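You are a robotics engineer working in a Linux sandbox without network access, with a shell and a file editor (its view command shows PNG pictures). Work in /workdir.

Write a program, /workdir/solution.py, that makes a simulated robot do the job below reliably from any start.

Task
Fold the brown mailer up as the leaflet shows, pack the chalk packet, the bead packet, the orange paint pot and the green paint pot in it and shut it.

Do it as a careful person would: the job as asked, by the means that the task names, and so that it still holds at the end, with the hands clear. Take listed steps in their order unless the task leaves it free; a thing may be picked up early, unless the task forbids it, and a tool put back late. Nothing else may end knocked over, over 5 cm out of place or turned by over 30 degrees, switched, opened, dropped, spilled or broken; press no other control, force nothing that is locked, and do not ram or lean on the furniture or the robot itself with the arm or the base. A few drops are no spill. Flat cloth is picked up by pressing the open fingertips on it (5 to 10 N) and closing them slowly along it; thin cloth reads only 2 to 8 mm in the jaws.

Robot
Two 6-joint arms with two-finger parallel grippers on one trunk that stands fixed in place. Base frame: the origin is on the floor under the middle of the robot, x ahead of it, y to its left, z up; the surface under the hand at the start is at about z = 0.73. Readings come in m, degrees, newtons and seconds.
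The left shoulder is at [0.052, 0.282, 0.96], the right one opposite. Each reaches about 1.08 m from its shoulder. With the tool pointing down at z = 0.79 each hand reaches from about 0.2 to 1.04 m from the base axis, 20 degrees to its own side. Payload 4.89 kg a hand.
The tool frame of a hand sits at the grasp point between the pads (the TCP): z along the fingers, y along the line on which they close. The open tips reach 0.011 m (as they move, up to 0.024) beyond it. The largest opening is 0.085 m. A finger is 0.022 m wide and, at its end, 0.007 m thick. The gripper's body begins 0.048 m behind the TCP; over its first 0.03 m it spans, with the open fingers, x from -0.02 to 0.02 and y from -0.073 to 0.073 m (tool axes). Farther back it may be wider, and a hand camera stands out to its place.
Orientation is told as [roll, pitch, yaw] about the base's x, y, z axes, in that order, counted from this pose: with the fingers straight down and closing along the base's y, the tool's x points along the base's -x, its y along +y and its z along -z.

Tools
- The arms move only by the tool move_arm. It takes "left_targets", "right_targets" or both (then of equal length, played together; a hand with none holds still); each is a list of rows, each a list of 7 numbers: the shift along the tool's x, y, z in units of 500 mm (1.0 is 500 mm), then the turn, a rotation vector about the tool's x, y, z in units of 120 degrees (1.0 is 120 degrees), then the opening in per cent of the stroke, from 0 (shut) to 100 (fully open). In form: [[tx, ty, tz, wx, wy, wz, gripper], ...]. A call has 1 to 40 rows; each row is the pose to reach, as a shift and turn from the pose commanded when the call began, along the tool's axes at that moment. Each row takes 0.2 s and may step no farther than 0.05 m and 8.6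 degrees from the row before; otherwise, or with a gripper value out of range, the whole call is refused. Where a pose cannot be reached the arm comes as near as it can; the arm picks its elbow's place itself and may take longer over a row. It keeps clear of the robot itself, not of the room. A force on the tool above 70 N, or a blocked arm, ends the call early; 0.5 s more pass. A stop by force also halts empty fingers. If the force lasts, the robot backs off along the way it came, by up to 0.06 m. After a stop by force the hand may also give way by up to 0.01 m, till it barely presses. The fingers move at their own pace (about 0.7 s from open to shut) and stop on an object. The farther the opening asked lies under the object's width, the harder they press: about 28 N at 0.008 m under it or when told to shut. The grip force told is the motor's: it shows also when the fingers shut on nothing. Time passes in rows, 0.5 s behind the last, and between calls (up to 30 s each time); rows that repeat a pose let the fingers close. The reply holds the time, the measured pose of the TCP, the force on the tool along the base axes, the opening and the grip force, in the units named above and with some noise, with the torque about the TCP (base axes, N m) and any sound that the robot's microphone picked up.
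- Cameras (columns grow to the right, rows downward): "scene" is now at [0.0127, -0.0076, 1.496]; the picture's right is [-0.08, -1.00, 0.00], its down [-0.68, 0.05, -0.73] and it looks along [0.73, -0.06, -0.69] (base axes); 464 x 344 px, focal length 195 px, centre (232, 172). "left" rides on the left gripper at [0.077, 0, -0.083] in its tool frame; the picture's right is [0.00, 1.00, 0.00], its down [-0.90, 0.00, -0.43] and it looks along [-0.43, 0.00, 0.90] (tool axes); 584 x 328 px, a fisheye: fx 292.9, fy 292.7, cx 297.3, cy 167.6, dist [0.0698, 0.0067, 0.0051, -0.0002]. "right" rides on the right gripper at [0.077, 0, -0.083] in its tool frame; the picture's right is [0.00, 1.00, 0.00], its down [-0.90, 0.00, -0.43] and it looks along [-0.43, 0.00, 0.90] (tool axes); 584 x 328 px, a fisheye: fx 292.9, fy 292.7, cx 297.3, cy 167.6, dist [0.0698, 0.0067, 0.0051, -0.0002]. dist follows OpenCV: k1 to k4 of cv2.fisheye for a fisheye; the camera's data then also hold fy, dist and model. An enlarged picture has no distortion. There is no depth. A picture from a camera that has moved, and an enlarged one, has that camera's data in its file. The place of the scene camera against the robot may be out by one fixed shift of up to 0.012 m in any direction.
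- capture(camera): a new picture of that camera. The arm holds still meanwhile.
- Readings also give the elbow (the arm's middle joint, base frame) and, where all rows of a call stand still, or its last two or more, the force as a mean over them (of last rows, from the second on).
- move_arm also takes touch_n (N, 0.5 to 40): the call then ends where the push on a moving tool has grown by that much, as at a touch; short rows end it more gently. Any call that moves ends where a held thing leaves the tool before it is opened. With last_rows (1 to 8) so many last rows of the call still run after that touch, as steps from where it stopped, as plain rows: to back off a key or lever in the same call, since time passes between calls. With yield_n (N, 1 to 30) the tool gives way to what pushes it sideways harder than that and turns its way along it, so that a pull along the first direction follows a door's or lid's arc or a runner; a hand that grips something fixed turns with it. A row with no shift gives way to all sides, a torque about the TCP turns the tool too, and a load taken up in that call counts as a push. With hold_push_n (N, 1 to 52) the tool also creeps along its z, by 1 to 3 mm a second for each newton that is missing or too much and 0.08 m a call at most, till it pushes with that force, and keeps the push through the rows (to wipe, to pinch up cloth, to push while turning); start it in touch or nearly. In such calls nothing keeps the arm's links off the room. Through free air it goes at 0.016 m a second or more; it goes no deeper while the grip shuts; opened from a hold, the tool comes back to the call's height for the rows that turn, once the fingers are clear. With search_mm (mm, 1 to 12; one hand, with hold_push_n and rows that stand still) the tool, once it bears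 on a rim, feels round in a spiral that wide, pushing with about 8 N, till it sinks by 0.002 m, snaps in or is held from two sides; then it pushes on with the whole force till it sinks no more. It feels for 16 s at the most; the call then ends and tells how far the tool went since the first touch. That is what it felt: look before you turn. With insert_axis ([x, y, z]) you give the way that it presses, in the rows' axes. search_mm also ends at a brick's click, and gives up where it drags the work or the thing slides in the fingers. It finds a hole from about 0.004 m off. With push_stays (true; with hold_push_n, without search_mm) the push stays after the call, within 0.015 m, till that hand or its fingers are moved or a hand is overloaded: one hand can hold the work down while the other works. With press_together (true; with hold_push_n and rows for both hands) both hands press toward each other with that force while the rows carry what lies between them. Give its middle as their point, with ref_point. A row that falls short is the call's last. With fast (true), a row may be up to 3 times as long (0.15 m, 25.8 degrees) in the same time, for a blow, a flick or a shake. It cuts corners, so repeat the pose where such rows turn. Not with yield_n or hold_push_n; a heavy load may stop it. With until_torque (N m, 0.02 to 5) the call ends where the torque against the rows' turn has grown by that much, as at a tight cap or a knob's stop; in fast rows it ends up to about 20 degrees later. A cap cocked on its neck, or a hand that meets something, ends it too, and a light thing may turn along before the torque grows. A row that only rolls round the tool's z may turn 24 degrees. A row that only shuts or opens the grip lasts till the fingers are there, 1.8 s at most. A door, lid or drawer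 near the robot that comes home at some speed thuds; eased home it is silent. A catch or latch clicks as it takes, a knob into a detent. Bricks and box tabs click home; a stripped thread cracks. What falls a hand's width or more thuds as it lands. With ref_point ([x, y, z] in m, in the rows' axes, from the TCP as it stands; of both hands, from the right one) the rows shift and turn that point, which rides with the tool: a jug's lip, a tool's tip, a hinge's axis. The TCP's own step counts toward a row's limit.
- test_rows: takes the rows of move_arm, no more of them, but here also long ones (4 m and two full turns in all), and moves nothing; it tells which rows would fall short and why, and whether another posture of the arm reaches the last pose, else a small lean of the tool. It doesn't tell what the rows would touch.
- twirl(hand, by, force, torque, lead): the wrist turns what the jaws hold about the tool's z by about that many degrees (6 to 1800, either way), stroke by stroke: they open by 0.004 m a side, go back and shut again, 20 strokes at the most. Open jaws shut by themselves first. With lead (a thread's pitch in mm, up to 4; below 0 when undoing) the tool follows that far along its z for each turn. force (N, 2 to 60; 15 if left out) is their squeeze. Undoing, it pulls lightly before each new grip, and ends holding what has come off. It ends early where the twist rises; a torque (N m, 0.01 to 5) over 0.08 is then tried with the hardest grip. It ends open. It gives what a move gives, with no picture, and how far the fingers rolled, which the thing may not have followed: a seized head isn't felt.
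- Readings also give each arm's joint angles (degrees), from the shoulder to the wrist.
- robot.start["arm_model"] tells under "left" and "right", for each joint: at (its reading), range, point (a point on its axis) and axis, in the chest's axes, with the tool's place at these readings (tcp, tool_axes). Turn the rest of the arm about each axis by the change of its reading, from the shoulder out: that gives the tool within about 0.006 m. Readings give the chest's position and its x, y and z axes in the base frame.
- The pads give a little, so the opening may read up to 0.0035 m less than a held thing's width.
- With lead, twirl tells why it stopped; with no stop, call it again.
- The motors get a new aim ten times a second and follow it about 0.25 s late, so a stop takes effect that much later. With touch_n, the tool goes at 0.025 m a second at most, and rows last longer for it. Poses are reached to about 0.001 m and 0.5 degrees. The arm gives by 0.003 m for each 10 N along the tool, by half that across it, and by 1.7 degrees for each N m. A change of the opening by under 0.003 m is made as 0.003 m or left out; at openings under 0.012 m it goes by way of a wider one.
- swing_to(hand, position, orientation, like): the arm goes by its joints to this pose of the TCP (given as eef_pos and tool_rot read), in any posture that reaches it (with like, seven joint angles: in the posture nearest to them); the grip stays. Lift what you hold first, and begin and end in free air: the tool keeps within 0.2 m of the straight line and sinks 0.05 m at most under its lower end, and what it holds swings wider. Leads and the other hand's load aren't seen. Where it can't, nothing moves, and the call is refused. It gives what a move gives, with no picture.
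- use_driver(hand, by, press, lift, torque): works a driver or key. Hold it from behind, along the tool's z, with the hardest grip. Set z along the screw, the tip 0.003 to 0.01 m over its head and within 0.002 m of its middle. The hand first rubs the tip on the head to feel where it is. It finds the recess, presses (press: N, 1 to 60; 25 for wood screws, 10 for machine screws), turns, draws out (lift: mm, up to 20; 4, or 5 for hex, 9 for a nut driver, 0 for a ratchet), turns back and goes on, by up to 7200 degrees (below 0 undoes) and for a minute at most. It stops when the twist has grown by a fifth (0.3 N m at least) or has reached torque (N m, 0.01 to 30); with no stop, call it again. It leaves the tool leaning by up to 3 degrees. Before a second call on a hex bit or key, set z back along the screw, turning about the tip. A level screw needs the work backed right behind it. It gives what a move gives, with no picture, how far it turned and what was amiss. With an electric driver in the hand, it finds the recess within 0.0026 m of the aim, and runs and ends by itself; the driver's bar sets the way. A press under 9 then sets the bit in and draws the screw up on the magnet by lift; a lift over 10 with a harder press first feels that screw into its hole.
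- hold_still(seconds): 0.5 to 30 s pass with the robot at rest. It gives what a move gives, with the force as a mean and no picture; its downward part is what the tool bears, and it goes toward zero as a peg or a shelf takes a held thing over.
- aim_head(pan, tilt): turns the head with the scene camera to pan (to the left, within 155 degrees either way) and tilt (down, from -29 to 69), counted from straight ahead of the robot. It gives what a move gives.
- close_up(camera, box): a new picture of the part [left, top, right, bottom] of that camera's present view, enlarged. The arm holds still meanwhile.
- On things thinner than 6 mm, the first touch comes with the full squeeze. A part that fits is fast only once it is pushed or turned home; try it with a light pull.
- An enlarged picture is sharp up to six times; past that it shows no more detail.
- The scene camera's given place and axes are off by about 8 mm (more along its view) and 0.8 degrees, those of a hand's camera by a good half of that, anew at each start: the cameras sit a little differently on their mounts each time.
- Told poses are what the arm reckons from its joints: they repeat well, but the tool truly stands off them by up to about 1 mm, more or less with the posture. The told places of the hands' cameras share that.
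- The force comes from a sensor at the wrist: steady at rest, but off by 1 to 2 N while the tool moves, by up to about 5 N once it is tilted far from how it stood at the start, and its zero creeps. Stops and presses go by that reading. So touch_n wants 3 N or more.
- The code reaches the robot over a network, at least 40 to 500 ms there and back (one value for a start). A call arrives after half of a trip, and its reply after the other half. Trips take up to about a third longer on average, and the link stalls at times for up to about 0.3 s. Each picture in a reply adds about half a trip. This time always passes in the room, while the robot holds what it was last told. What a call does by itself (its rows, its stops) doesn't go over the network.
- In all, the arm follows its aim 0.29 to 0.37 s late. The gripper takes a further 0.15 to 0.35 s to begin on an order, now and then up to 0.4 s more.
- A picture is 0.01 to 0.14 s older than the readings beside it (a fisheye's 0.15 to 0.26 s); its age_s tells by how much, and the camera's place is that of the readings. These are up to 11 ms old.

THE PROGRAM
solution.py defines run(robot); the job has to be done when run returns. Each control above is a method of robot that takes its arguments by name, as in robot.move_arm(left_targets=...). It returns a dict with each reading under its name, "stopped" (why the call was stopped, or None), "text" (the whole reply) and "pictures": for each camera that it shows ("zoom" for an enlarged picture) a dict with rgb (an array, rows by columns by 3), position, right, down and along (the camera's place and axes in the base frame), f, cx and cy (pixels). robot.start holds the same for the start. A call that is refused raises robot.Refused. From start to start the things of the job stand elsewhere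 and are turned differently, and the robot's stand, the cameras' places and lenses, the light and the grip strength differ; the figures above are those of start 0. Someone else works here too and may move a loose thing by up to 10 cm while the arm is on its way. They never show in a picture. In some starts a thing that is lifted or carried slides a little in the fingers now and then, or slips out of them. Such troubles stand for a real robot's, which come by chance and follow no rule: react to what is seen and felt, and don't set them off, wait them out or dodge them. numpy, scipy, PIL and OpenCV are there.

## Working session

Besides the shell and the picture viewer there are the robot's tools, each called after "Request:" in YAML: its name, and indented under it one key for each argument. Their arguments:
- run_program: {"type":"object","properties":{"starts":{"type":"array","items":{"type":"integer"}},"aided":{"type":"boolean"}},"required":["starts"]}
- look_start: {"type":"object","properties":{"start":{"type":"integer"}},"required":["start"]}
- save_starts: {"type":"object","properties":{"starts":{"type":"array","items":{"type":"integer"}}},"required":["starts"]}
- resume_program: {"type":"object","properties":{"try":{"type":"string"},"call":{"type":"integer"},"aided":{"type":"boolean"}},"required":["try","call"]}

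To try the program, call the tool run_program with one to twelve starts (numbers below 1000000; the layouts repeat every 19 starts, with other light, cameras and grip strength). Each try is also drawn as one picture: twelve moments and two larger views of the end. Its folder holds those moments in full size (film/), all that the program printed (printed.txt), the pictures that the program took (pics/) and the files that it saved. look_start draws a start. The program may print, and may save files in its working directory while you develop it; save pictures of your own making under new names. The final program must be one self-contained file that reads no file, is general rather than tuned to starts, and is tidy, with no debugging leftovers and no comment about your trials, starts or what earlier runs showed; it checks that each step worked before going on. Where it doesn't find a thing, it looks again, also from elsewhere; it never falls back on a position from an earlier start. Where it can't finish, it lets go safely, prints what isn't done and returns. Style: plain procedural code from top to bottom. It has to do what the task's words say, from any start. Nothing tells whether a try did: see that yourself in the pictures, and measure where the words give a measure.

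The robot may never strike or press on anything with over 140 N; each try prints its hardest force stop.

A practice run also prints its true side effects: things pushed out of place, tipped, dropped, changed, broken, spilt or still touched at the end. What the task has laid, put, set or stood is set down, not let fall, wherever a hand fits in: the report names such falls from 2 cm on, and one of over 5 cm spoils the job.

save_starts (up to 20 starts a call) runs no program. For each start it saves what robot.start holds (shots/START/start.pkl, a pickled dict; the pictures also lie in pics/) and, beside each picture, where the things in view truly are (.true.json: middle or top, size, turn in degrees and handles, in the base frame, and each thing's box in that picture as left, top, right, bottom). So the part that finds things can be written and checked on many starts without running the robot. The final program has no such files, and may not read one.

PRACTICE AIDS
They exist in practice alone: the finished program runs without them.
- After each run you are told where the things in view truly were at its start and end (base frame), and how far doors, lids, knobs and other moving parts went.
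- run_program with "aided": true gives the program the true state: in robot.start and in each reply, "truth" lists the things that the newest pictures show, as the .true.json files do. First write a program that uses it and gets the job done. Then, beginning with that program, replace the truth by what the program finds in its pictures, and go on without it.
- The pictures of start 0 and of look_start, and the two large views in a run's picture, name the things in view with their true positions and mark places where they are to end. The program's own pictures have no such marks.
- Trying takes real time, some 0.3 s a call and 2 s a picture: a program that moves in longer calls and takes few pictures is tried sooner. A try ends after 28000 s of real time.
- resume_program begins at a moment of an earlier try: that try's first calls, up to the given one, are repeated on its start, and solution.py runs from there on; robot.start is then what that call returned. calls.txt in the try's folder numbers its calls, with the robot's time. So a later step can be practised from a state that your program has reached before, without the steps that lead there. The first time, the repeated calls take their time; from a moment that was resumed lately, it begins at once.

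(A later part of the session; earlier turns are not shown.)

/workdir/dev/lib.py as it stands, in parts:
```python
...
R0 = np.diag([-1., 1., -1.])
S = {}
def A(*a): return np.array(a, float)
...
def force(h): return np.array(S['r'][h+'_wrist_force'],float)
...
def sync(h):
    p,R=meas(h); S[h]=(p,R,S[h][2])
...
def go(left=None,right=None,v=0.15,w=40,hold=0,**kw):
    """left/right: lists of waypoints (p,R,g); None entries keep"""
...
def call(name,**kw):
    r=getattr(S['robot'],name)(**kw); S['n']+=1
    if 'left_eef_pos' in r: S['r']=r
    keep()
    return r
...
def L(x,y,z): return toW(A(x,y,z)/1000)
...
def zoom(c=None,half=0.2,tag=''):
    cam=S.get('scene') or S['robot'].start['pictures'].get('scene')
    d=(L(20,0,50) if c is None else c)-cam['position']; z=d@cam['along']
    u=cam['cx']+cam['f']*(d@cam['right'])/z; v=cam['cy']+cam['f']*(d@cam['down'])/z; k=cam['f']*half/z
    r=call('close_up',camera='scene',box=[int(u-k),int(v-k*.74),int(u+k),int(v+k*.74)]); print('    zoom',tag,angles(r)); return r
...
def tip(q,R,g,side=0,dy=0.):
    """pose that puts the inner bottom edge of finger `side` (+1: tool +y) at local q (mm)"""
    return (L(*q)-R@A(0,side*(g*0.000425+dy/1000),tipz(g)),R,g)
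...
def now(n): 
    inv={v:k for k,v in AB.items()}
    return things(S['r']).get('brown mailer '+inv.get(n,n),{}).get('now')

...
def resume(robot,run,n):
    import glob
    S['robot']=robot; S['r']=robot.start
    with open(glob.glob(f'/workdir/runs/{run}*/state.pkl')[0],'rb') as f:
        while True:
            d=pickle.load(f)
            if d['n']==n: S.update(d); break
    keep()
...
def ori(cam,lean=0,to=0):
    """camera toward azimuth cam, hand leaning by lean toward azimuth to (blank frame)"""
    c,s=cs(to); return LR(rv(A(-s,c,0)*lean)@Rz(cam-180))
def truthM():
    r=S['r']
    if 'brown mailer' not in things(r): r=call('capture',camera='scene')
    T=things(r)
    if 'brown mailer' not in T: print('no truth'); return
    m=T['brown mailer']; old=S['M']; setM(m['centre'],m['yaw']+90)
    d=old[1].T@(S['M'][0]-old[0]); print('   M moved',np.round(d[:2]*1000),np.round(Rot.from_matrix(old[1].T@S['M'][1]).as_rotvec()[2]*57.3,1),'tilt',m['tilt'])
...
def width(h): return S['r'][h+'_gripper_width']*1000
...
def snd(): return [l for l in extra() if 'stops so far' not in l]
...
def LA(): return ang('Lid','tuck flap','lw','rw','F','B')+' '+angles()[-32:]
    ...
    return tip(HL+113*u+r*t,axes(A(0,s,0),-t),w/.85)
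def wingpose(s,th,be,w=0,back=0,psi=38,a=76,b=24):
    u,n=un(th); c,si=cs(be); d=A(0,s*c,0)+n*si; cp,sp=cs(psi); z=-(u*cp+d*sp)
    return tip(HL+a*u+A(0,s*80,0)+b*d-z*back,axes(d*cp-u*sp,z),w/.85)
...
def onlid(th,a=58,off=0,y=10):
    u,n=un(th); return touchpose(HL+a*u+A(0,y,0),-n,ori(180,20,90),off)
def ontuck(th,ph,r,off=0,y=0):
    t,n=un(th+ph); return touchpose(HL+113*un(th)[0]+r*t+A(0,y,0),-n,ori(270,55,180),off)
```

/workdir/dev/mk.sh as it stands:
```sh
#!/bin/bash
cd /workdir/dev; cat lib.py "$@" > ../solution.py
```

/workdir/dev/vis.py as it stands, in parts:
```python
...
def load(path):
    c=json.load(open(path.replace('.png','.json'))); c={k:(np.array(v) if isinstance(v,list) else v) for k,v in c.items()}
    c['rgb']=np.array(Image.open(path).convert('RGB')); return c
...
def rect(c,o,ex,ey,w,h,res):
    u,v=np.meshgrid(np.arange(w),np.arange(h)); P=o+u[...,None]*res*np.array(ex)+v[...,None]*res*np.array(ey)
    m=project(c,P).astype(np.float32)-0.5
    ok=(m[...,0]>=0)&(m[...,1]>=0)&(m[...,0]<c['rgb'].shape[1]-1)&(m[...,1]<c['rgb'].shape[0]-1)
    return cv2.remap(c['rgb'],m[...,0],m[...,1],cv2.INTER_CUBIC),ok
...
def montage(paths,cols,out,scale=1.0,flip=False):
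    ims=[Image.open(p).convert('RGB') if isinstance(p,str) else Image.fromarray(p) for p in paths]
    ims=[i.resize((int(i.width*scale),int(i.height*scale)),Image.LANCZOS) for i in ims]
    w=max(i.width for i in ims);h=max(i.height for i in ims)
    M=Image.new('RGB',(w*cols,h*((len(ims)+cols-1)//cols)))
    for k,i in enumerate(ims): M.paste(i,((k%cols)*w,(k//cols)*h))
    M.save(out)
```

Request:
resume_program:
  try: "040_start17"
  call: 233
  aided: true

```text
start 17: the program ran to its end; ended at 700 s after 25 calls; force stops 0; side effects: none; picture: runs/041_start17/film.png
truly, at the start (base frame, m): brown mailer middle [0.696, 0.162, 0.731], turned -93.0 degrees; chalk packet middle [0.723, -0.224, 0.744], turned 45.0 degrees; brown mailer inside top [0.7, 0.162, 0.733], turned -93.0 degrees; bead packet middle [0.774, -0.173, 0.745], turned 45.0 degrees; orange paint pot middle [0.799, -0.299, 0.746], turned 45.0 degrees; green paint pot middle [0.85, -0.249, 0.746], turned 45.0 degrees; brown mailer front wall middle [0.605, 0.167, 0.731], turned to 0.0 degrees (shut 90.0, open 0.0); brown mailer left front ear middle [0.613, 0.281, 0.731], turned to -0.0 degrees (shut 90.0, open 0.0); brown mailer right front ear middle [0.599, 0.054, 0.731], turned to -0.0 degrees (shut 90.0, open 0.0); brown mailer left outer wall middle [0.704, 0.285, 0.731], turned to -0.0 degrees (shut 90.0, open 0.0); brown mailer left wall top middle [0.706, 0.321, 0.731], turned to 0.0 degrees (shut 90.0, open 0.0); brown mailer right outer wall middle [0.689, 0.039, 0.731], turned to -0.0 degrees (shut 90.0, open 0.0); brown mailer left inner wall middle [0.708, 0.356, 0.731], turned to 0.0 degrees (shut 90.0, open 0.0); brown mailer back wall middle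 [0.788, 0.156, 0.731], turned to -0.0 degrees (shut 90.0, open 0.0); brown mailer right wall top middle [0.687, 0.003, 0.731], turned to 0.0 degrees (shut 90.0, open 0.0); brown mailer left back ear middle [0.793, 0.27, 0.731], turned to 0.0 degrees (shut 90.0, open 0.0)
truly, at the end (base frame, m): brown mailer middle [0.609, 0.207, 0.731], turned -96.0 degrees; chalk packet middle [0.608, 0.254, 0.743], turned 83.0 degrees; brown mailer inside top [0.613, 0.207, 0.733], turned -96.0 degrees; bead packet middle [0.597, 0.159, 0.744], turned 83.0 degrees; orange paint pot middle [0.57, 0.211, 0.745], turned 18.0 degrees; green paint pot middle [0.629, 0.203, 0.745], turned 18.0 degrees; brown mailer lid middle [0.661, 0.202, 0.854], turned to 4.7 degrees (shut 90.0, open 0.0); brown mailer tuck flap middle [0.63, 0.205, 0.925], turned to 53.1 degrees (shut 90.0, open 0.0); brown mailer left lid wing middle [0.652, 0.298, 0.852], turned to 51.7 degrees (shut 90.0, open 0.0); brown mailer right lid wing middle [0.632, 0.11, 0.852], turned to 52.7 degrees (shut 90.0, open 0.0); brown mailer back wall middle [0.667, 0.201, 0.764], turned to 91.1 degrees (shut 90.0, open 0.0); brown mailer left wall top middle [0.618, 0.294, 0.797], turned to 81.5 degrees (shut 90.0, open 0.0); brown mailer right wall top middle [0.6, 0.12, 0.797], turned to 78.5 degrees (shut 90.0, open 0.0); brown mailer left inner wall middle [0.618, 0.291, 0.766], turned to 97.8 degrees (shut 90.0, open 0.0); brown mailer left outer wall middle [0.619, 0.298, 0.764], turned to 89.6 degrees (shut 90.0, open 0.0); brown mailer right inner wall middle [0.6, 0.124, 0.766], turned to 100.7 degrees (shut 90.0, open 0.0)
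truly, parts that move: brown mailer front wall turns from 90 (shut) to 0 (open) degrees: 0 at the start, 0 to 89.5 on the way, 89.5 at the end; brown mailer left front ear turns from 90 (shut) to 0 (open) degrees: -0 at the start, -0 to -0 on the way, -0 at the end; brown mailer right front ear turns from 90 (shut) to 0 (open) degrees: -0 at the start, -0 to -0 on the way, -0 at the end; brown mailer left outer wall turns from 90 (shut) to 0 (open) degrees: -0 at the start, -0 to 89.6 on the way, 89.6 at the end; brown mailer left wall top turns from 90 (shut) to 0 (open) degrees: 0 at the start, 0 to 81.8 on the way, 81.5 at the end; brown mailer right outer wall turns from 90 (shut) to 0 (open) degrees: -0 at the start, -0 to 89.7 on the way, 89.7 at the end; brown mailer left inner wall turns from 90 (shut) to 0 (open) degrees: 0 at the start, 0 to 97.8 on the way, 97.8 at the end; brown mailer back wall turns from 90 (shut) to 0 (open) degrees: -0 at the start, -0 to 91.2 on the way, 91.1 at the end
L off [-2.4  2.  -1.3] [-2.3 -0.9 -3.4] Lid=26.4 tuck flap=50.4 lw=84.8 rw=91.7 F=89.5 B=None flap=50 @[ 2. -0.  1.] y-88.0 t0
L on [ 1.5  0.  -0.8] [-3.  -0.9 -3. ] Lid=26.4 tuck flap=50.4 lw=84.8 rw=91.8 F=89.5 B=91.2 flap=50 @[ 2. -0.  1.] y-88.0 t0 237
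R off [ 1.1  0.1 -1.3] [-2.6 -2.3 -6.2] Lid=4.5 tuck flap=50.4 lw=51.9 rw=67.8 F=None B=91.2 p=50 @[-28.  13.   1.] y-94.0 t0
lid 50 [ 1.3  0.2 -0.3] Lid=8.5 tuck flap=50.4 lw=51.8 rw=53.3 F=None B=91.2 p=50 @[-42.  14.   1.] y-94.0 t0 241
70 [ 1.  -0.1 -0.8] [-2.7 -1.4 -4.8] Lid=7.4 tuck flap=50.3 lw=51.8 rw=53.2 F=89.5 B=91.2 p=50 @[-43.  14.   1.] y-93.0 t0 243
90 [ 1.2  0.2 -0.9] [-2.7 -1.7 -5.1] Lid=7.3 tuck flap=50.3 lw=51.8 rw=53.2 F=89.5 B=91.2 p=50 @[-44.  15.   1.] y-93.0 t0 244
112 [ 1.2  0.2 -0.5] [-3.  -1.1 -4.9] Lid=7.2 tuck flap=50.3 lw=51.8 rw=53.2 F=89.5 B=91.2 p=50 @[-44.  15.   1.] y-93.0 t0 245
56 113 [ 1.  -0.4 -0.9] [-2.4 -1.3 -4.7] Lid=7.9 tuck flap=50.3 lw=51.8 rw=53.2 F=89.5 B=91.2 p=50 @[-48.  15.   1.] y-93.0 t0 246
62 112 [2.1 1.9 4.2] [-2.8 -1.3 -4.7] Lid=9.2 tuck flap=51.7 lw=51.8 rw=53.2 F=89.5 B=91.2 p=52 @[-50.  15.   1.] y-94.0 t0 247
70 107 [2.4 0.8 2.3] [-2.6 -1.7 -5.3] Lid=10.0 tuck flap=64.8 lw=51.8 rw=53.2 F=89.5 B=91.2 p=65 @[-56.  16.   1.] y-95.0 t0 248
    zoom  B=91 F=90 lw=52 LT=82 Lid=10 RI=101 rw=53 RO=90 RT=78 tuck flap=65 @[-56.  16.   1.] y-95.0 t0
R off [2.2 0.8 2.1] Lid=10.0 tuck flap=65.0 lw=51.8 rw=53.2 F=89.5 B=91.2 p=65 @[-57.  16.   1.] y-95.0 t0 250
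78 [ 2.9 -0.3  5.6] Lid=10.9 tuck flap=73.0 lw=51.8 rw=53.1 F=89.5 B=91.2 p=73 @[-61.  16.   1.] y-95.0 t0 [] 251
85 [ 1.3 -0.1  2.6] Lid=11.5 tuck flap=81.4 lw=51.8 rw=52.8 F=89.5 B=91.2 p=81 @[-65.  16.   1.] y-96.0 t0 [] 252
90 [ 1.7 -0.3  3.5] Lid=11.5 tuck flap=87.4 lw=51.8 rw=52.8 F=89.5 B=91.2 p=87 @[-68.  17.   1.] y-96.0 t0 [] 253
93 [ 2.2 -0.4  4.3] Lid=11.6 tuck flap=89.4 lw=51.8 rw=52.8 F=89.5 B=91.2 p=89 @[-68.  17.   1.] y-96.0 t0 [] 254
free Lid=4.7 tuck flap=53.1 lw=51.7 rw=52.7 F=None B=91.1 p=53 @[-69.  17.   1.] y-96.0 t0 256
    zoom  B=91 LI=98 lw=52 LO=90 LT=82 Lid=5 RI=101 rw=53 RT=78 tuck flap=53 @[-69.  17.   1.] y-96.0 t0
```

```bash
cd /workdir/dev; sed -i 's/back=0,psi=38,a=76,b=24/back=0,psi=24,a=74,b=37/' lib.py
cat > e8.py <<'E'
def run(robot):
    resume(robot,'040',224)
    truthM(); th=now('Lid')
    def W(*a,**k): return dict(left=wingpose(1,*a,**k),right=wingpose(-1,*a,**k))
    def Ws(lst): return dict(left=[wingpose(1,*a) for a in lst],right=[wingpose(-1,*a) for a in lst])
    go(left=tip((0,160,290),ori(90),50),right=tip((0,-160,290),ori(270),50),v=0.25)
    go(**Ws([(th,0,50,50)]),v=0.2); sync('left'); sync('right')
    go(**W(th,0,50,0),v=0.08); go(**W(th,0,0,0),hold=6); print('pinch',width('left'),width('right'),force('left'),force('right'),LA(),S['n'])
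    for lst in ([(th,15),(th,30),(th,45),(th*.8,60),(th*.6,75),(th*.5,92)],[(0,92),(10,92),(20,92),(28,92)],[(37,91),(46,91)]):
        go(**Ws(lst),v=0.05,w=25,hold=2); print(lst[-1],width('left'),width('right'),force('left'),force('right'),LA(),S['n'])
    T=46
    go(left=wingpose(1,T,90,18),hold=4); go(left=[wingpose(1,T,90,18,40)],v=0.1); print('L off',force('left'),force('right'),LA())
    p,R,g=S['left']; 
    go(left=[(p+S['M'][1]@A(0,0.07,0.03),R,0),tip((30,130,170),ori(180,20,90),0),onlid(T,58,40),onlid(T,58,6)],v=0.2); go(left=onlid(T),v=0.03,hold=2); print('L on',force('left'),force('right'),LA(),S['n'])
    go(right=wingpose(-1,T,90,18),hold=6); print('R open',force('left'),force('right'),LA()); go(right=[wingpose(-1,T,90,18,40)],v=0.1); print('R off',force('left'),force('right'),LA())
    if now('Lid')<35: return
    p,R,g=S['right']
    go(right=(p+S['M'][1]@A(-0.05,-0.03,0.02),R,0),v=0.15)
    go(left=[onlid(t) for t in (48,51)],v=0.04,hold=2); print('lid 51',force('left'),LA(),S['n'])
    go(right=[tip((-130,-70,175),ori(225,55,180),0),ontuck(50,50,45,45),ontuck(50,50,45,8)],v=0.15)
    for a,b in ((50,70),(70,90),(90,112)):
        go(right=[ontuck(50,p,45) for p in np.linspace(a,b,4)],v=0.04,hold=2); print(b,force('left'),force('right'),LA(),S['n'])
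    for t,p,r in ((56,113,42),(62,112,36),(70,107,24)):
        go(left=onlid(t),right=ontuck(t,p,r),v=0.03,hold=2); print(t,p,force('left'),force('right'),LA(),S['n'])
    zoom(L(0,0,80),0.2)
    go(right=ontuck(70,107,24,40),v=0.08); print('R off',force('left'),LA(),S['n'])
    for t in (78,85,90,93):
        go(left=onlid(t),v=0.03,hold=2); print(t,force('left'),LA(),snd(),S['n'])
    call('hold_still',seconds=5)
    go(left=onlid(90,58,60),right=(A(0.5,-0.3,1.0),R0,0),v=0.15,hold=3); print('free',LA(),S['n'])
    call('hold_still',seconds=10); zoom(L(0,0,60),0.2)
E
./mk.sh e8.py
```

```text
(no output)
```

Request:
resume_program:
  try: "040_start17"
  call: 224
  aided: true

```text
start 17: the program ran to its end; ended at 699 s after 32 calls; force stops 0; side effects: none; picture: runs/042_start17/film.png
truly, at the start (base frame, m): brown mailer middle [0.696, 0.162, 0.731], turned -93.0 degrees; chalk packet middle [0.723, -0.224, 0.744], turned 45.0 degrees; brown mailer inside top [0.7, 0.162, 0.733], turned -93.0 degrees; bead packet middle [0.774, -0.173, 0.745], turned 45.0 degrees; orange paint pot middle [0.799, -0.299, 0.746], turned 45.0 degrees; green paint pot middle [0.85, -0.249, 0.746], turned 45.0 degrees; brown mailer front wall middle [0.605, 0.167, 0.731], turned to 0.0 degrees (shut 90.0, open 0.0); brown mailer left front ear middle [0.613, 0.281, 0.731], turned to -0.0 degrees (shut 90.0, open 0.0); brown mailer right front ear middle [0.599, 0.054, 0.731], turned to -0.0 degrees (shut 90.0, open 0.0); brown mailer left outer wall middle [0.704, 0.285, 0.731], turned to -0.0 degrees (shut 90.0, open 0.0); brown mailer left wall top middle [0.706, 0.321, 0.731], turned to 0.0 degrees (shut 90.0, open 0.0); brown mailer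 right outer wall middle [0.689, 0.039, 0.731], turned to -0.0 degrees (shut 90.0, open 0.0); brown mailer left inner wall middle [0.708, 0.356, 0.731], turned to 0.0 degrees (shut 90.0, open 0.0); brown mailer back wall middle [0.788, 0.156, 0.731], turned to -0.0 degrees (shut 90.0, open 0.0); brown mailer right wall top middle [0.687, 0.003, 0.731], turned to 0.0 degrees (shut 90.0, open 0.0); brown mailer left back ear middle [0.793, 0.27, 0.731], turned to 0.0 degrees (shut 90.0, open 0.0)
truly, at the end (base frame, m): brown mailer middle [0.674, 0.193, 0.731], turned -86.0 degrees; chalk packet middle [0.664, 0.238, 0.743], turned 93.0 degrees; brown mailer inside top [0.678, 0.193, 0.733], turned -86.0 degrees; bead packet middle [0.669, 0.143, 0.744], turned 93.0 degrees; orange paint pot middle [0.635, 0.189, 0.745], turned 28.0 degrees; green paint pot middle [0.693, 0.193, 0.745], turned 28.0 degrees; brown mailer lid middle [0.684, 0.194, 0.828], turned to 55.2 degrees (shut 90.0, open 0.0); brown mailer tuck flap middle [0.61, 0.188, 0.847], turned to 60.4 degrees (shut 90.0, open 0.0); brown mailer left lid wing middle [0.664, 0.273, 0.809], turned to 88.3 degrees (shut 90.0, open 0.0); brown mailer left wall top middle [0.668, 0.28, 0.797], turned to 81.5 degrees (shut 90.0, open 0.0); brown mailer right lid wing middle [0.676, 0.113, 0.808], turned to 88.3 degrees (shut 90.0, open 0.0); brown mailer back wall middle [0.732, 0.197, 0.764], turned to 91.2 degrees (shut 90.0, open 0.0); brown mailer right wall top middle [0.68, 0.105, 0.797], turned to 78.4 degrees (shut 90.0, open 0.0); brown mailer left inner wall middle [0.668, 0.277, 0.766], turned to 97.8 degrees (shut 90.0, open 0.0); brown mailer front wall middle [0.614, 0.189, 0.764], turned to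 89.1 degrees (shut 90.0, open 0.0); brown mailer left outer wall middle [0.667, 0.284, 0.764], turned to 89.6 degrees (shut 90.0, open 0.0)
truly, parts that move: brown mailer front wall turns from 90 (shut) to 0 (open) degrees: 0 at the start, 0 to 89.5 on the way, 89.1 at the end; brown mailer left front ear turns from 90 (shut) to 0 (open) degrees: -0 at the start, -0 to -0 on the way, -0 at the end; brown mailer right front ear turns from 90 (shut) to 0 (open) degrees: -0 at the start, -0 to 89.5 on the way, 89.5 at the end; brown mailer left outer wall turns from 90 (shut) to 0 (open) degrees: -0 at the start, -0 to 89.6 on the way, 89.6 at the end; brown mailer left wall top turns from 90 (shut) to 0 (open) degrees: 0 at the start, 0 to 81.8 on the way, 81.5 at the end; brown mailer right outer wall turns from 90 (shut) to 0 (open) degrees: -0 at the start, -0 to 89.7 on the way, 89.7 at the end; brown mailer left inner wall turns from 90 (shut) to 0 (open) degrees: 0 at the start, 0 to 97.8 on the way, 97.8 at the end; brown mailer back wall turns from 90 (shut) to 0 (open) degrees: -0 at the start, -0 to 91.2 on the way, 91.2 at the end
26.4 tuck flap=50.4 lw=92.0 rw=90.9 F=None B=None flap=50 @[ 2. -0.  2.] y-88.0 t0 230
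(46, 91) 2.9 3.3 [-3.2  0.2 -2.7] [-1.5 -0.3 -2.7] Lid=44.3 tuck flap=50.4 lw=91.0 rw=90.1 F=None B=None flap=50 @[ 3. -0.  2.] y-88.0 t0 231
L off [-2.7  2.2 -1.7] [-3.2 -0.3 -4.2] Lid=44.5 tuck flap=50.4 lw=88.0 rw=90.2 F=89.5 B=None flap=50 @[ 2. -0.  2.] y-88.0 t0
L on [ 0.8  0.9 -0.1] [-3.1 -0.5 -4. ] Lid=44.5 tuck flap=50.4 lw=88.0 rw=90.3 F=89.5 B=91.2 flap=50 @[ 3. -0.  1.] y-88.0 t0 235
R open [0.7 1.  0. ] [-3.  -1.7 -5.3] Lid=44.5 tuck flap=50.4 lw=88.0 rw=88.0 F=89.5 B=91.2 flap=50 @[ 3. -0.  1.] y-88.0 t0
R off [ 1.   1.5 -1.2] [-3.1 -1.6 -5.5] Lid=44.2 tuck flap=50.4 lw=88.0 rw=88.0 F=89.5 B=91.2 flap=50 @[ 2. -0.  1.] y-88.0 t0
lid 51 [1.8 0.5 1.9] Lid=46.4 tuck flap=50.4 lw=88.1 rw=88.1 F=89.5 B=91.2 flap=50 @[-1.  0.  1.] y-87.0 t0 239
70 [-0.4  0.5 -1. ] [-3.7 -0.6 -3.3] Lid=47.0 tuck flap=75.5 lw=88.1 rw=88.1 F=89.5 B=91.2 flap=76 @[-2.  0.  1.] y-87.0 t0 241
90 [-0.3  0.4 -0.9] [-4.6 -1.  -3.1] Lid=48.1 tuck flap=94.2 lw=88.1 rw=88.1 F=89.5 B=91.2 flap=94 @[-1.  0.  1.] y-87.0 t0 242
112 [ 0.6  0.6 -0.3] [-5.8 -1.8 -3.1] Lid=50.4 tuck flap=106.3 lw=88.2 rw=88.2 F=89.5 B=91.2 k flap=106 @[5. 1. 1.] y-87.0 t0 243
56 113 [ 3.5 -0.9  0.7] [-5.  -2.4 -4.5] Lid=54.5 tuck flap=106.3 lw=88.3 rw=88.3 F=89.5 B=91.2 k flap=106 @[5. 1. 1.] y-87.0 t0 244
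62 112 [3.7 0.3 3.6] [-5.4 -1.4 -5.5] Lid=58.8 tuck flap=104.1 lw=88.4 rw=88.4 F=89.5 B=91.2 k flap=104 @[5. 1. 1.] y-87.0 t0 245
70 107 [ 8.8 -0.7 16. ] [-4.2 -1.  -3.3] Lid=59.7 tuck flap=101.0 lw=88.4 rw=88.4 F=86.7 B=91.2 k flap=101 @[4. 1. 1.] y-87.0 t0 246
    zoom  B=91 F=87 LI=98 lw=88 LO=90 LT=82 Lid=60 rfe=90 rw=88 tuck flap=101 @[4. 1. 1.] y-87.0 t0
R off [ 7.  -0.2 15.8] Lid=59.9 tuck flap=100.0 lw=88.4 rw=88.4 F=85.9 B=91.2 k flap=100 @[4. 1. 1.] y-87.0 t0 248
78 [11.3  1.2 31.2] Lid=60.6 tuck flap=96.9 lw=88.4 rw=88.4 F=83.4 B=91.2 ck flap=97 @[3. 1. 1.] y-87.0 t0 [] 249
85 [10.8  0.5 48.3] Lid=60.7 tuck flap=96.5 lw=88.4 rw=88.4 F=83.1 B=91.2 ck flap=96 @[3. 1. 1.] y-87.0 t0 [] 250
90 [11.4  0.  61. ] Lid=60.7 tuck flap=96.2 lw=88.4 rw=88.4 F=83.0 B=91.1 ck flap=96 @[3. 1. 1.] y-87.0 t0 [] 251
93 [11.3  0.  65.3] Lid=60.9 tuck flap=95.9 lw=88.4 rw=88.4 F=83.0 B=91.0 ck flap=96 @[3. 1. 1.] y-87.0 t0 [] 252
free Lid=55.2 tuck flap=60.4 lw=88.3 rw=88.3 F=89.1 B=91.2 flap=60 @[-5.  1.  1.] y-86.0 t0 254
    zoom  B=91 F=89 LI=98 lw=88 LO=90 LT=82 Lid=55 rw=88 RT=78 tuck flap=60 @[-5.  1.  1.] y-86.0 t0
```

```bash
cd /workdir/dev; cat > e8.py <<'E'
def run(robot):
    resume(robot,'042',242)
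    go(right=[ontuck(50,p,45) for p in np.linspace(90,124,5)],v=0.04,hold=2); print(force('left'),force('right'),LA(),S['n'])
    for t,p,r in ((56,124,42),(62,123,37),(68,120,30),(74,114,22)):
        go(left=onlid(t),right=ontuck(t,p,r),v=0.03,hold=2); print(t,p,force('left'),force('right'),LA(),S['n'])
        if force('left')[2]>20: return
    go(right=ontuck(74,114,22,40),v=0.08); print('R off',force('left'),LA(),S['n'])
    for t in (80,85,90,93,96,99):
        go(left=onlid(t),v=0.03,hold=2); print(t,force('left'),LA(),snd(),S['n'])
        if force('left')[2]>20: break
    call('hold_still',seconds=5)
    go(left=onlid(90,58,60),right=(A(0.5,-0.3,1.0),R0,0),v=0.15,hold=3); print('free',LA(),S['n'])
    call('hold_still',seconds=10); zoom(L(0,0,60),0.2)
E
./mk.sh e8.py
```

```text
(no output)
```

Request:
resume_program:
  try: "042_start17"
  call: 242
  aided: true

```text
start 17: the program ran to its end; ended at 701 s after 14 calls; force stops 0; side effects: none; picture: runs/043_start17/film.png
truly, at the start (base frame, m): brown mailer middle [0.696, 0.162, 0.731], turned -93.0 degrees; chalk packet middle [0.723, -0.224, 0.744], turned 45.0 degrees; brown mailer inside top [0.7, 0.162, 0.733], turned -93.0 degrees; bead packet middle [0.774, -0.173, 0.745], turned 45.0 degrees; orange paint pot middle [0.799, -0.299, 0.746], turned 45.0 degrees; green paint pot middle [0.85, -0.249, 0.746], turned 45.0 degrees; brown mailer front wall middle [0.605, 0.167, 0.731], turned to 0.0 degrees (shut 90.0, open 0.0); brown mailer left front ear middle [0.613, 0.281, 0.731], turned to -0.0 degrees (shut 90.0, open 0.0); brown mailer right front ear middle [0.599, 0.054, 0.731], turned to -0.0 degrees (shut 90.0, open 0.0); brown mailer left outer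 wall middle [0.704, 0.285, 0.731], turned to -0.0 degrees (shut 90.0, open 0.0); brown mailer left wall top middle [0.706, 0.321, 0.731], turned to 0.0 degrees (shut 90.0, open 0.0); brown mailer right outer wall middle [0.689, 0.039, 0.731], turned to -0.0 degrees (shut 90.0, open 0.0); brown mailer left inner wall middle [0.708, 0.356, 0.731], turned to 0.0 degrees (shut 90.0, open 0.0); brown mailer back wall middle [0.788, 0.156, 0.731], turned to -0.0 degrees (shut 90.0, open 0.0); brown mailer right wall top middle [0.687, 0.003, 0.731], turned to 0.0 degrees (shut 90.0, open 0.0); brown mailer left back ear middle [0.793, 0.27, 0.731], turned to 0.0 degrees (shut 90.0, open 0.0)
truly, at the end (base frame, m): brown mailer middle [0.685, 0.194, 0.731], turned -86.0 degrees; chalk packet middle [0.674, 0.239, 0.743], turned 92.0 degrees; brown mailer inside top [0.689, 0.194, 0.733], turned -86.0 degrees; bead packet middle [0.679, 0.144, 0.744], turned 93.0 degrees; orange paint pot middle [0.645, 0.19, 0.746], turned 27.0 degrees; green paint pot middle [0.703, 0.193, 0.745], turned 28.0 degrees; brown mailer lid middle [0.686, 0.194, 0.806], turned to 79.2 degrees (shut 90.0, open 0.0); brown mailer tuck flap middle [0.629, 0.19, 0.787], turned to 98.7 degrees (shut 90.0, open 0.0); brown mailer left wall top middle [0.679, 0.281, 0.797], turned to 81.5 degrees (shut 90.0, open 0.0); brown mailer left lid wing middle [0.676, 0.273, 0.783], turned to 88.8 degrees (shut 90.0, open 0.0); brown mailer front wall middle [0.625, 0.19, 0.764], turned to 89.5 degrees (shut 90.0, open 0.0); brown mailer right wall top middle [0.69, 0.106, 0.797], turned to 78.4 degrees (shut 90.0, open 0.0); brown mailer back wall middle [0.743, 0.198, 0.764], turned to 91.1 degrees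 (shut 90.0, open 0.0); brown mailer left inner wall middle [0.679, 0.277, 0.766], turned to 97.8 degrees (shut 90.0, open 0.0); brown mailer right lid wing middle [0.687, 0.114, 0.782], turned to 88.8 degrees (shut 90.0, open 0.0); brown mailer left outer wall middle [0.679, 0.284, 0.764], turned to 89.6 degrees (shut 90.0, open 0.0)
truly, parts that move: brown mailer front wall turns from 90 (shut) to 0 (open) degrees: 0 at the start, 0 to 89.5 on the way, 89.5 at the end; brown mailer left front ear turns from 90 (shut) to 0 (open) degrees: -0 at the start, -0 to -0 on the way, -0 at the end; brown mailer right front ear turns from 90 (shut) to 0 (open) degrees: -0 at the start, -0 to 89.5 on the way, 89.5 at the end; brown mailer left outer wall turns from 90 (shut) to 0 (open) degrees: -0 at the start, -0 to 89.6 on the way, 89.6 at the end; brown mailer left wall top turns from 90 (shut) to 0 (open) degrees: 0 at the start, 0 to 81.6 on the way, 81.5 at the end; brown mailer right outer wall turns from 90 (shut) to 0 (open) degrees: -0 at the start, -0 to 89.7 on the way, 89.7 at the end; brown mailer left inner wall turns from 90 (shut) to 0 (open) degrees: 0 at the start, 0 to 97.8 on the way, 97.8 at the end; brown mailer back wall turns from 90 (shut) to 0 (open) degrees: -0 at the start, -0 to 91.2 on the way, 91.1 at the end
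[2.3 0.6 0.9] [-6.8 -1.1 -3.9] Lid=51.4 tuck flap=113.3 lw=88.2 rw=88.2 F=89.5 B=91.2 k flap=113 @[8. 1. 1.] y-87.0 t0 243
56 124 [ 4.1 -0.1  1.3] [-5.6 -1.8 -4.4] Lid=55.7 tuck flap=113.3 lw=88.3 rw=88.3 F=89.5 B=91.2 k flap=113 @[8. 1. 1.] y-86.0 t0 244
62 123 [ 2.5 -0.7  3.8] [-5.4 -1.8 -5.7] Lid=60.2 tuck flap=110.7 lw=88.4 rw=88.4 F=89.5 B=91.2 k flap=111 @[8. 1. 1.] y-86.0 t0 245
68 120 [ 3.6 -0.3  4.1] [-5.1 -1.3 -5.8] Lid=65.6 tuck flap=104.6 lw=88.5 rw=88.5 F=89.5 B=91.2 k flap=105 @[8. 1. 1.] y-86.0 t0 246
74 114 [0.6 1.3 3.3] [-2.5 -1.5 -4.9] Lid=71.2 tuck flap=102.9 lw=88.7 rw=88.7 F=89.5 B=91.2 k flap=103 @[7. 1. 1.] y-86.0 t0 247
R off [0.8 0.8 2.8] Lid=71.4 tuck flap=102.8 lw=88.7 rw=88.7 F=89.5 B=91.2 k flap=103 @[7. 1. 1.] y-86.0 t0 248
80 [ 1.  -0.6  2.8] Lid=76.8 tuck flap=100.2 lw=88.8 rw=88.8 F=89.5 B=91.2 k flap=100 @[6. 1. 1.] y-86.0 t0 [] 249
85 [ 1.3 -0.2  8.3] Lid=79.2 tuck flap=98.7 lw=88.8 rw=88.8 F=89.5 B=91.2 ck flap=99 @[6. 1. 1.] y-86.0 t0 [] 250
90 [ 0.1 -0.3 19.5] Lid=79.3 tuck flap=98.6 lw=88.8 rw=88.8 F=89.5 B=91.2 ck flap=99 @[6. 1. 1.] y-86.0 t0 [] 251
93 [-1.  -0.4 24.4] Lid=79.4 tuck flap=98.6 lw=88.8 rw=88.8 F=89.5 B=91.1 ck flap=99 @[6. 1. 1.] y-86.0 t0 [] 252
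free Lid=79.2 tuck flap=98.7 lw=88.8 rw=88.8 F=89.5 B=91.1 ck flap=99 @[6. 2. 1.] y-86.0 t0 254
    zoom  B=91 F=90 LI=98 lw=89 LO=90 LT=82 Lid=79 rw=89 RT=78 tuck flap=99 @[6. 2. 1.] y-86.0 t0
```

```bash
cd /workdir/dev
cat > v0.py <<'E'
import vis,numpy as np,cv2,json
ims=[]
for n in range(19):
    c=vis.load(f'../shots/{n}/pics/000_scene.png')
    im,ok=vis.rect(c,np.array([1.3,0.8,0.73]),[0,-1,0],[-1,0,0],360,250,0.004); im[~ok]=0
    cv2.putText(im,str(n),(3,14),0,0.5,(255,255,0),1)
    for x in (0.5,0.7,0.9): cv2.line(im,(0,int((1.3-x)/.004)),(6,int((1.3-x)/.004)),(255,0,0))
    cv2.line(im,(200,240),(200,250),(255,0,0))
    ims.append(im)
vis.montage(ims,4,'/tmp/a.png')
E
python3 v0.py
```

```text
(no output)
```

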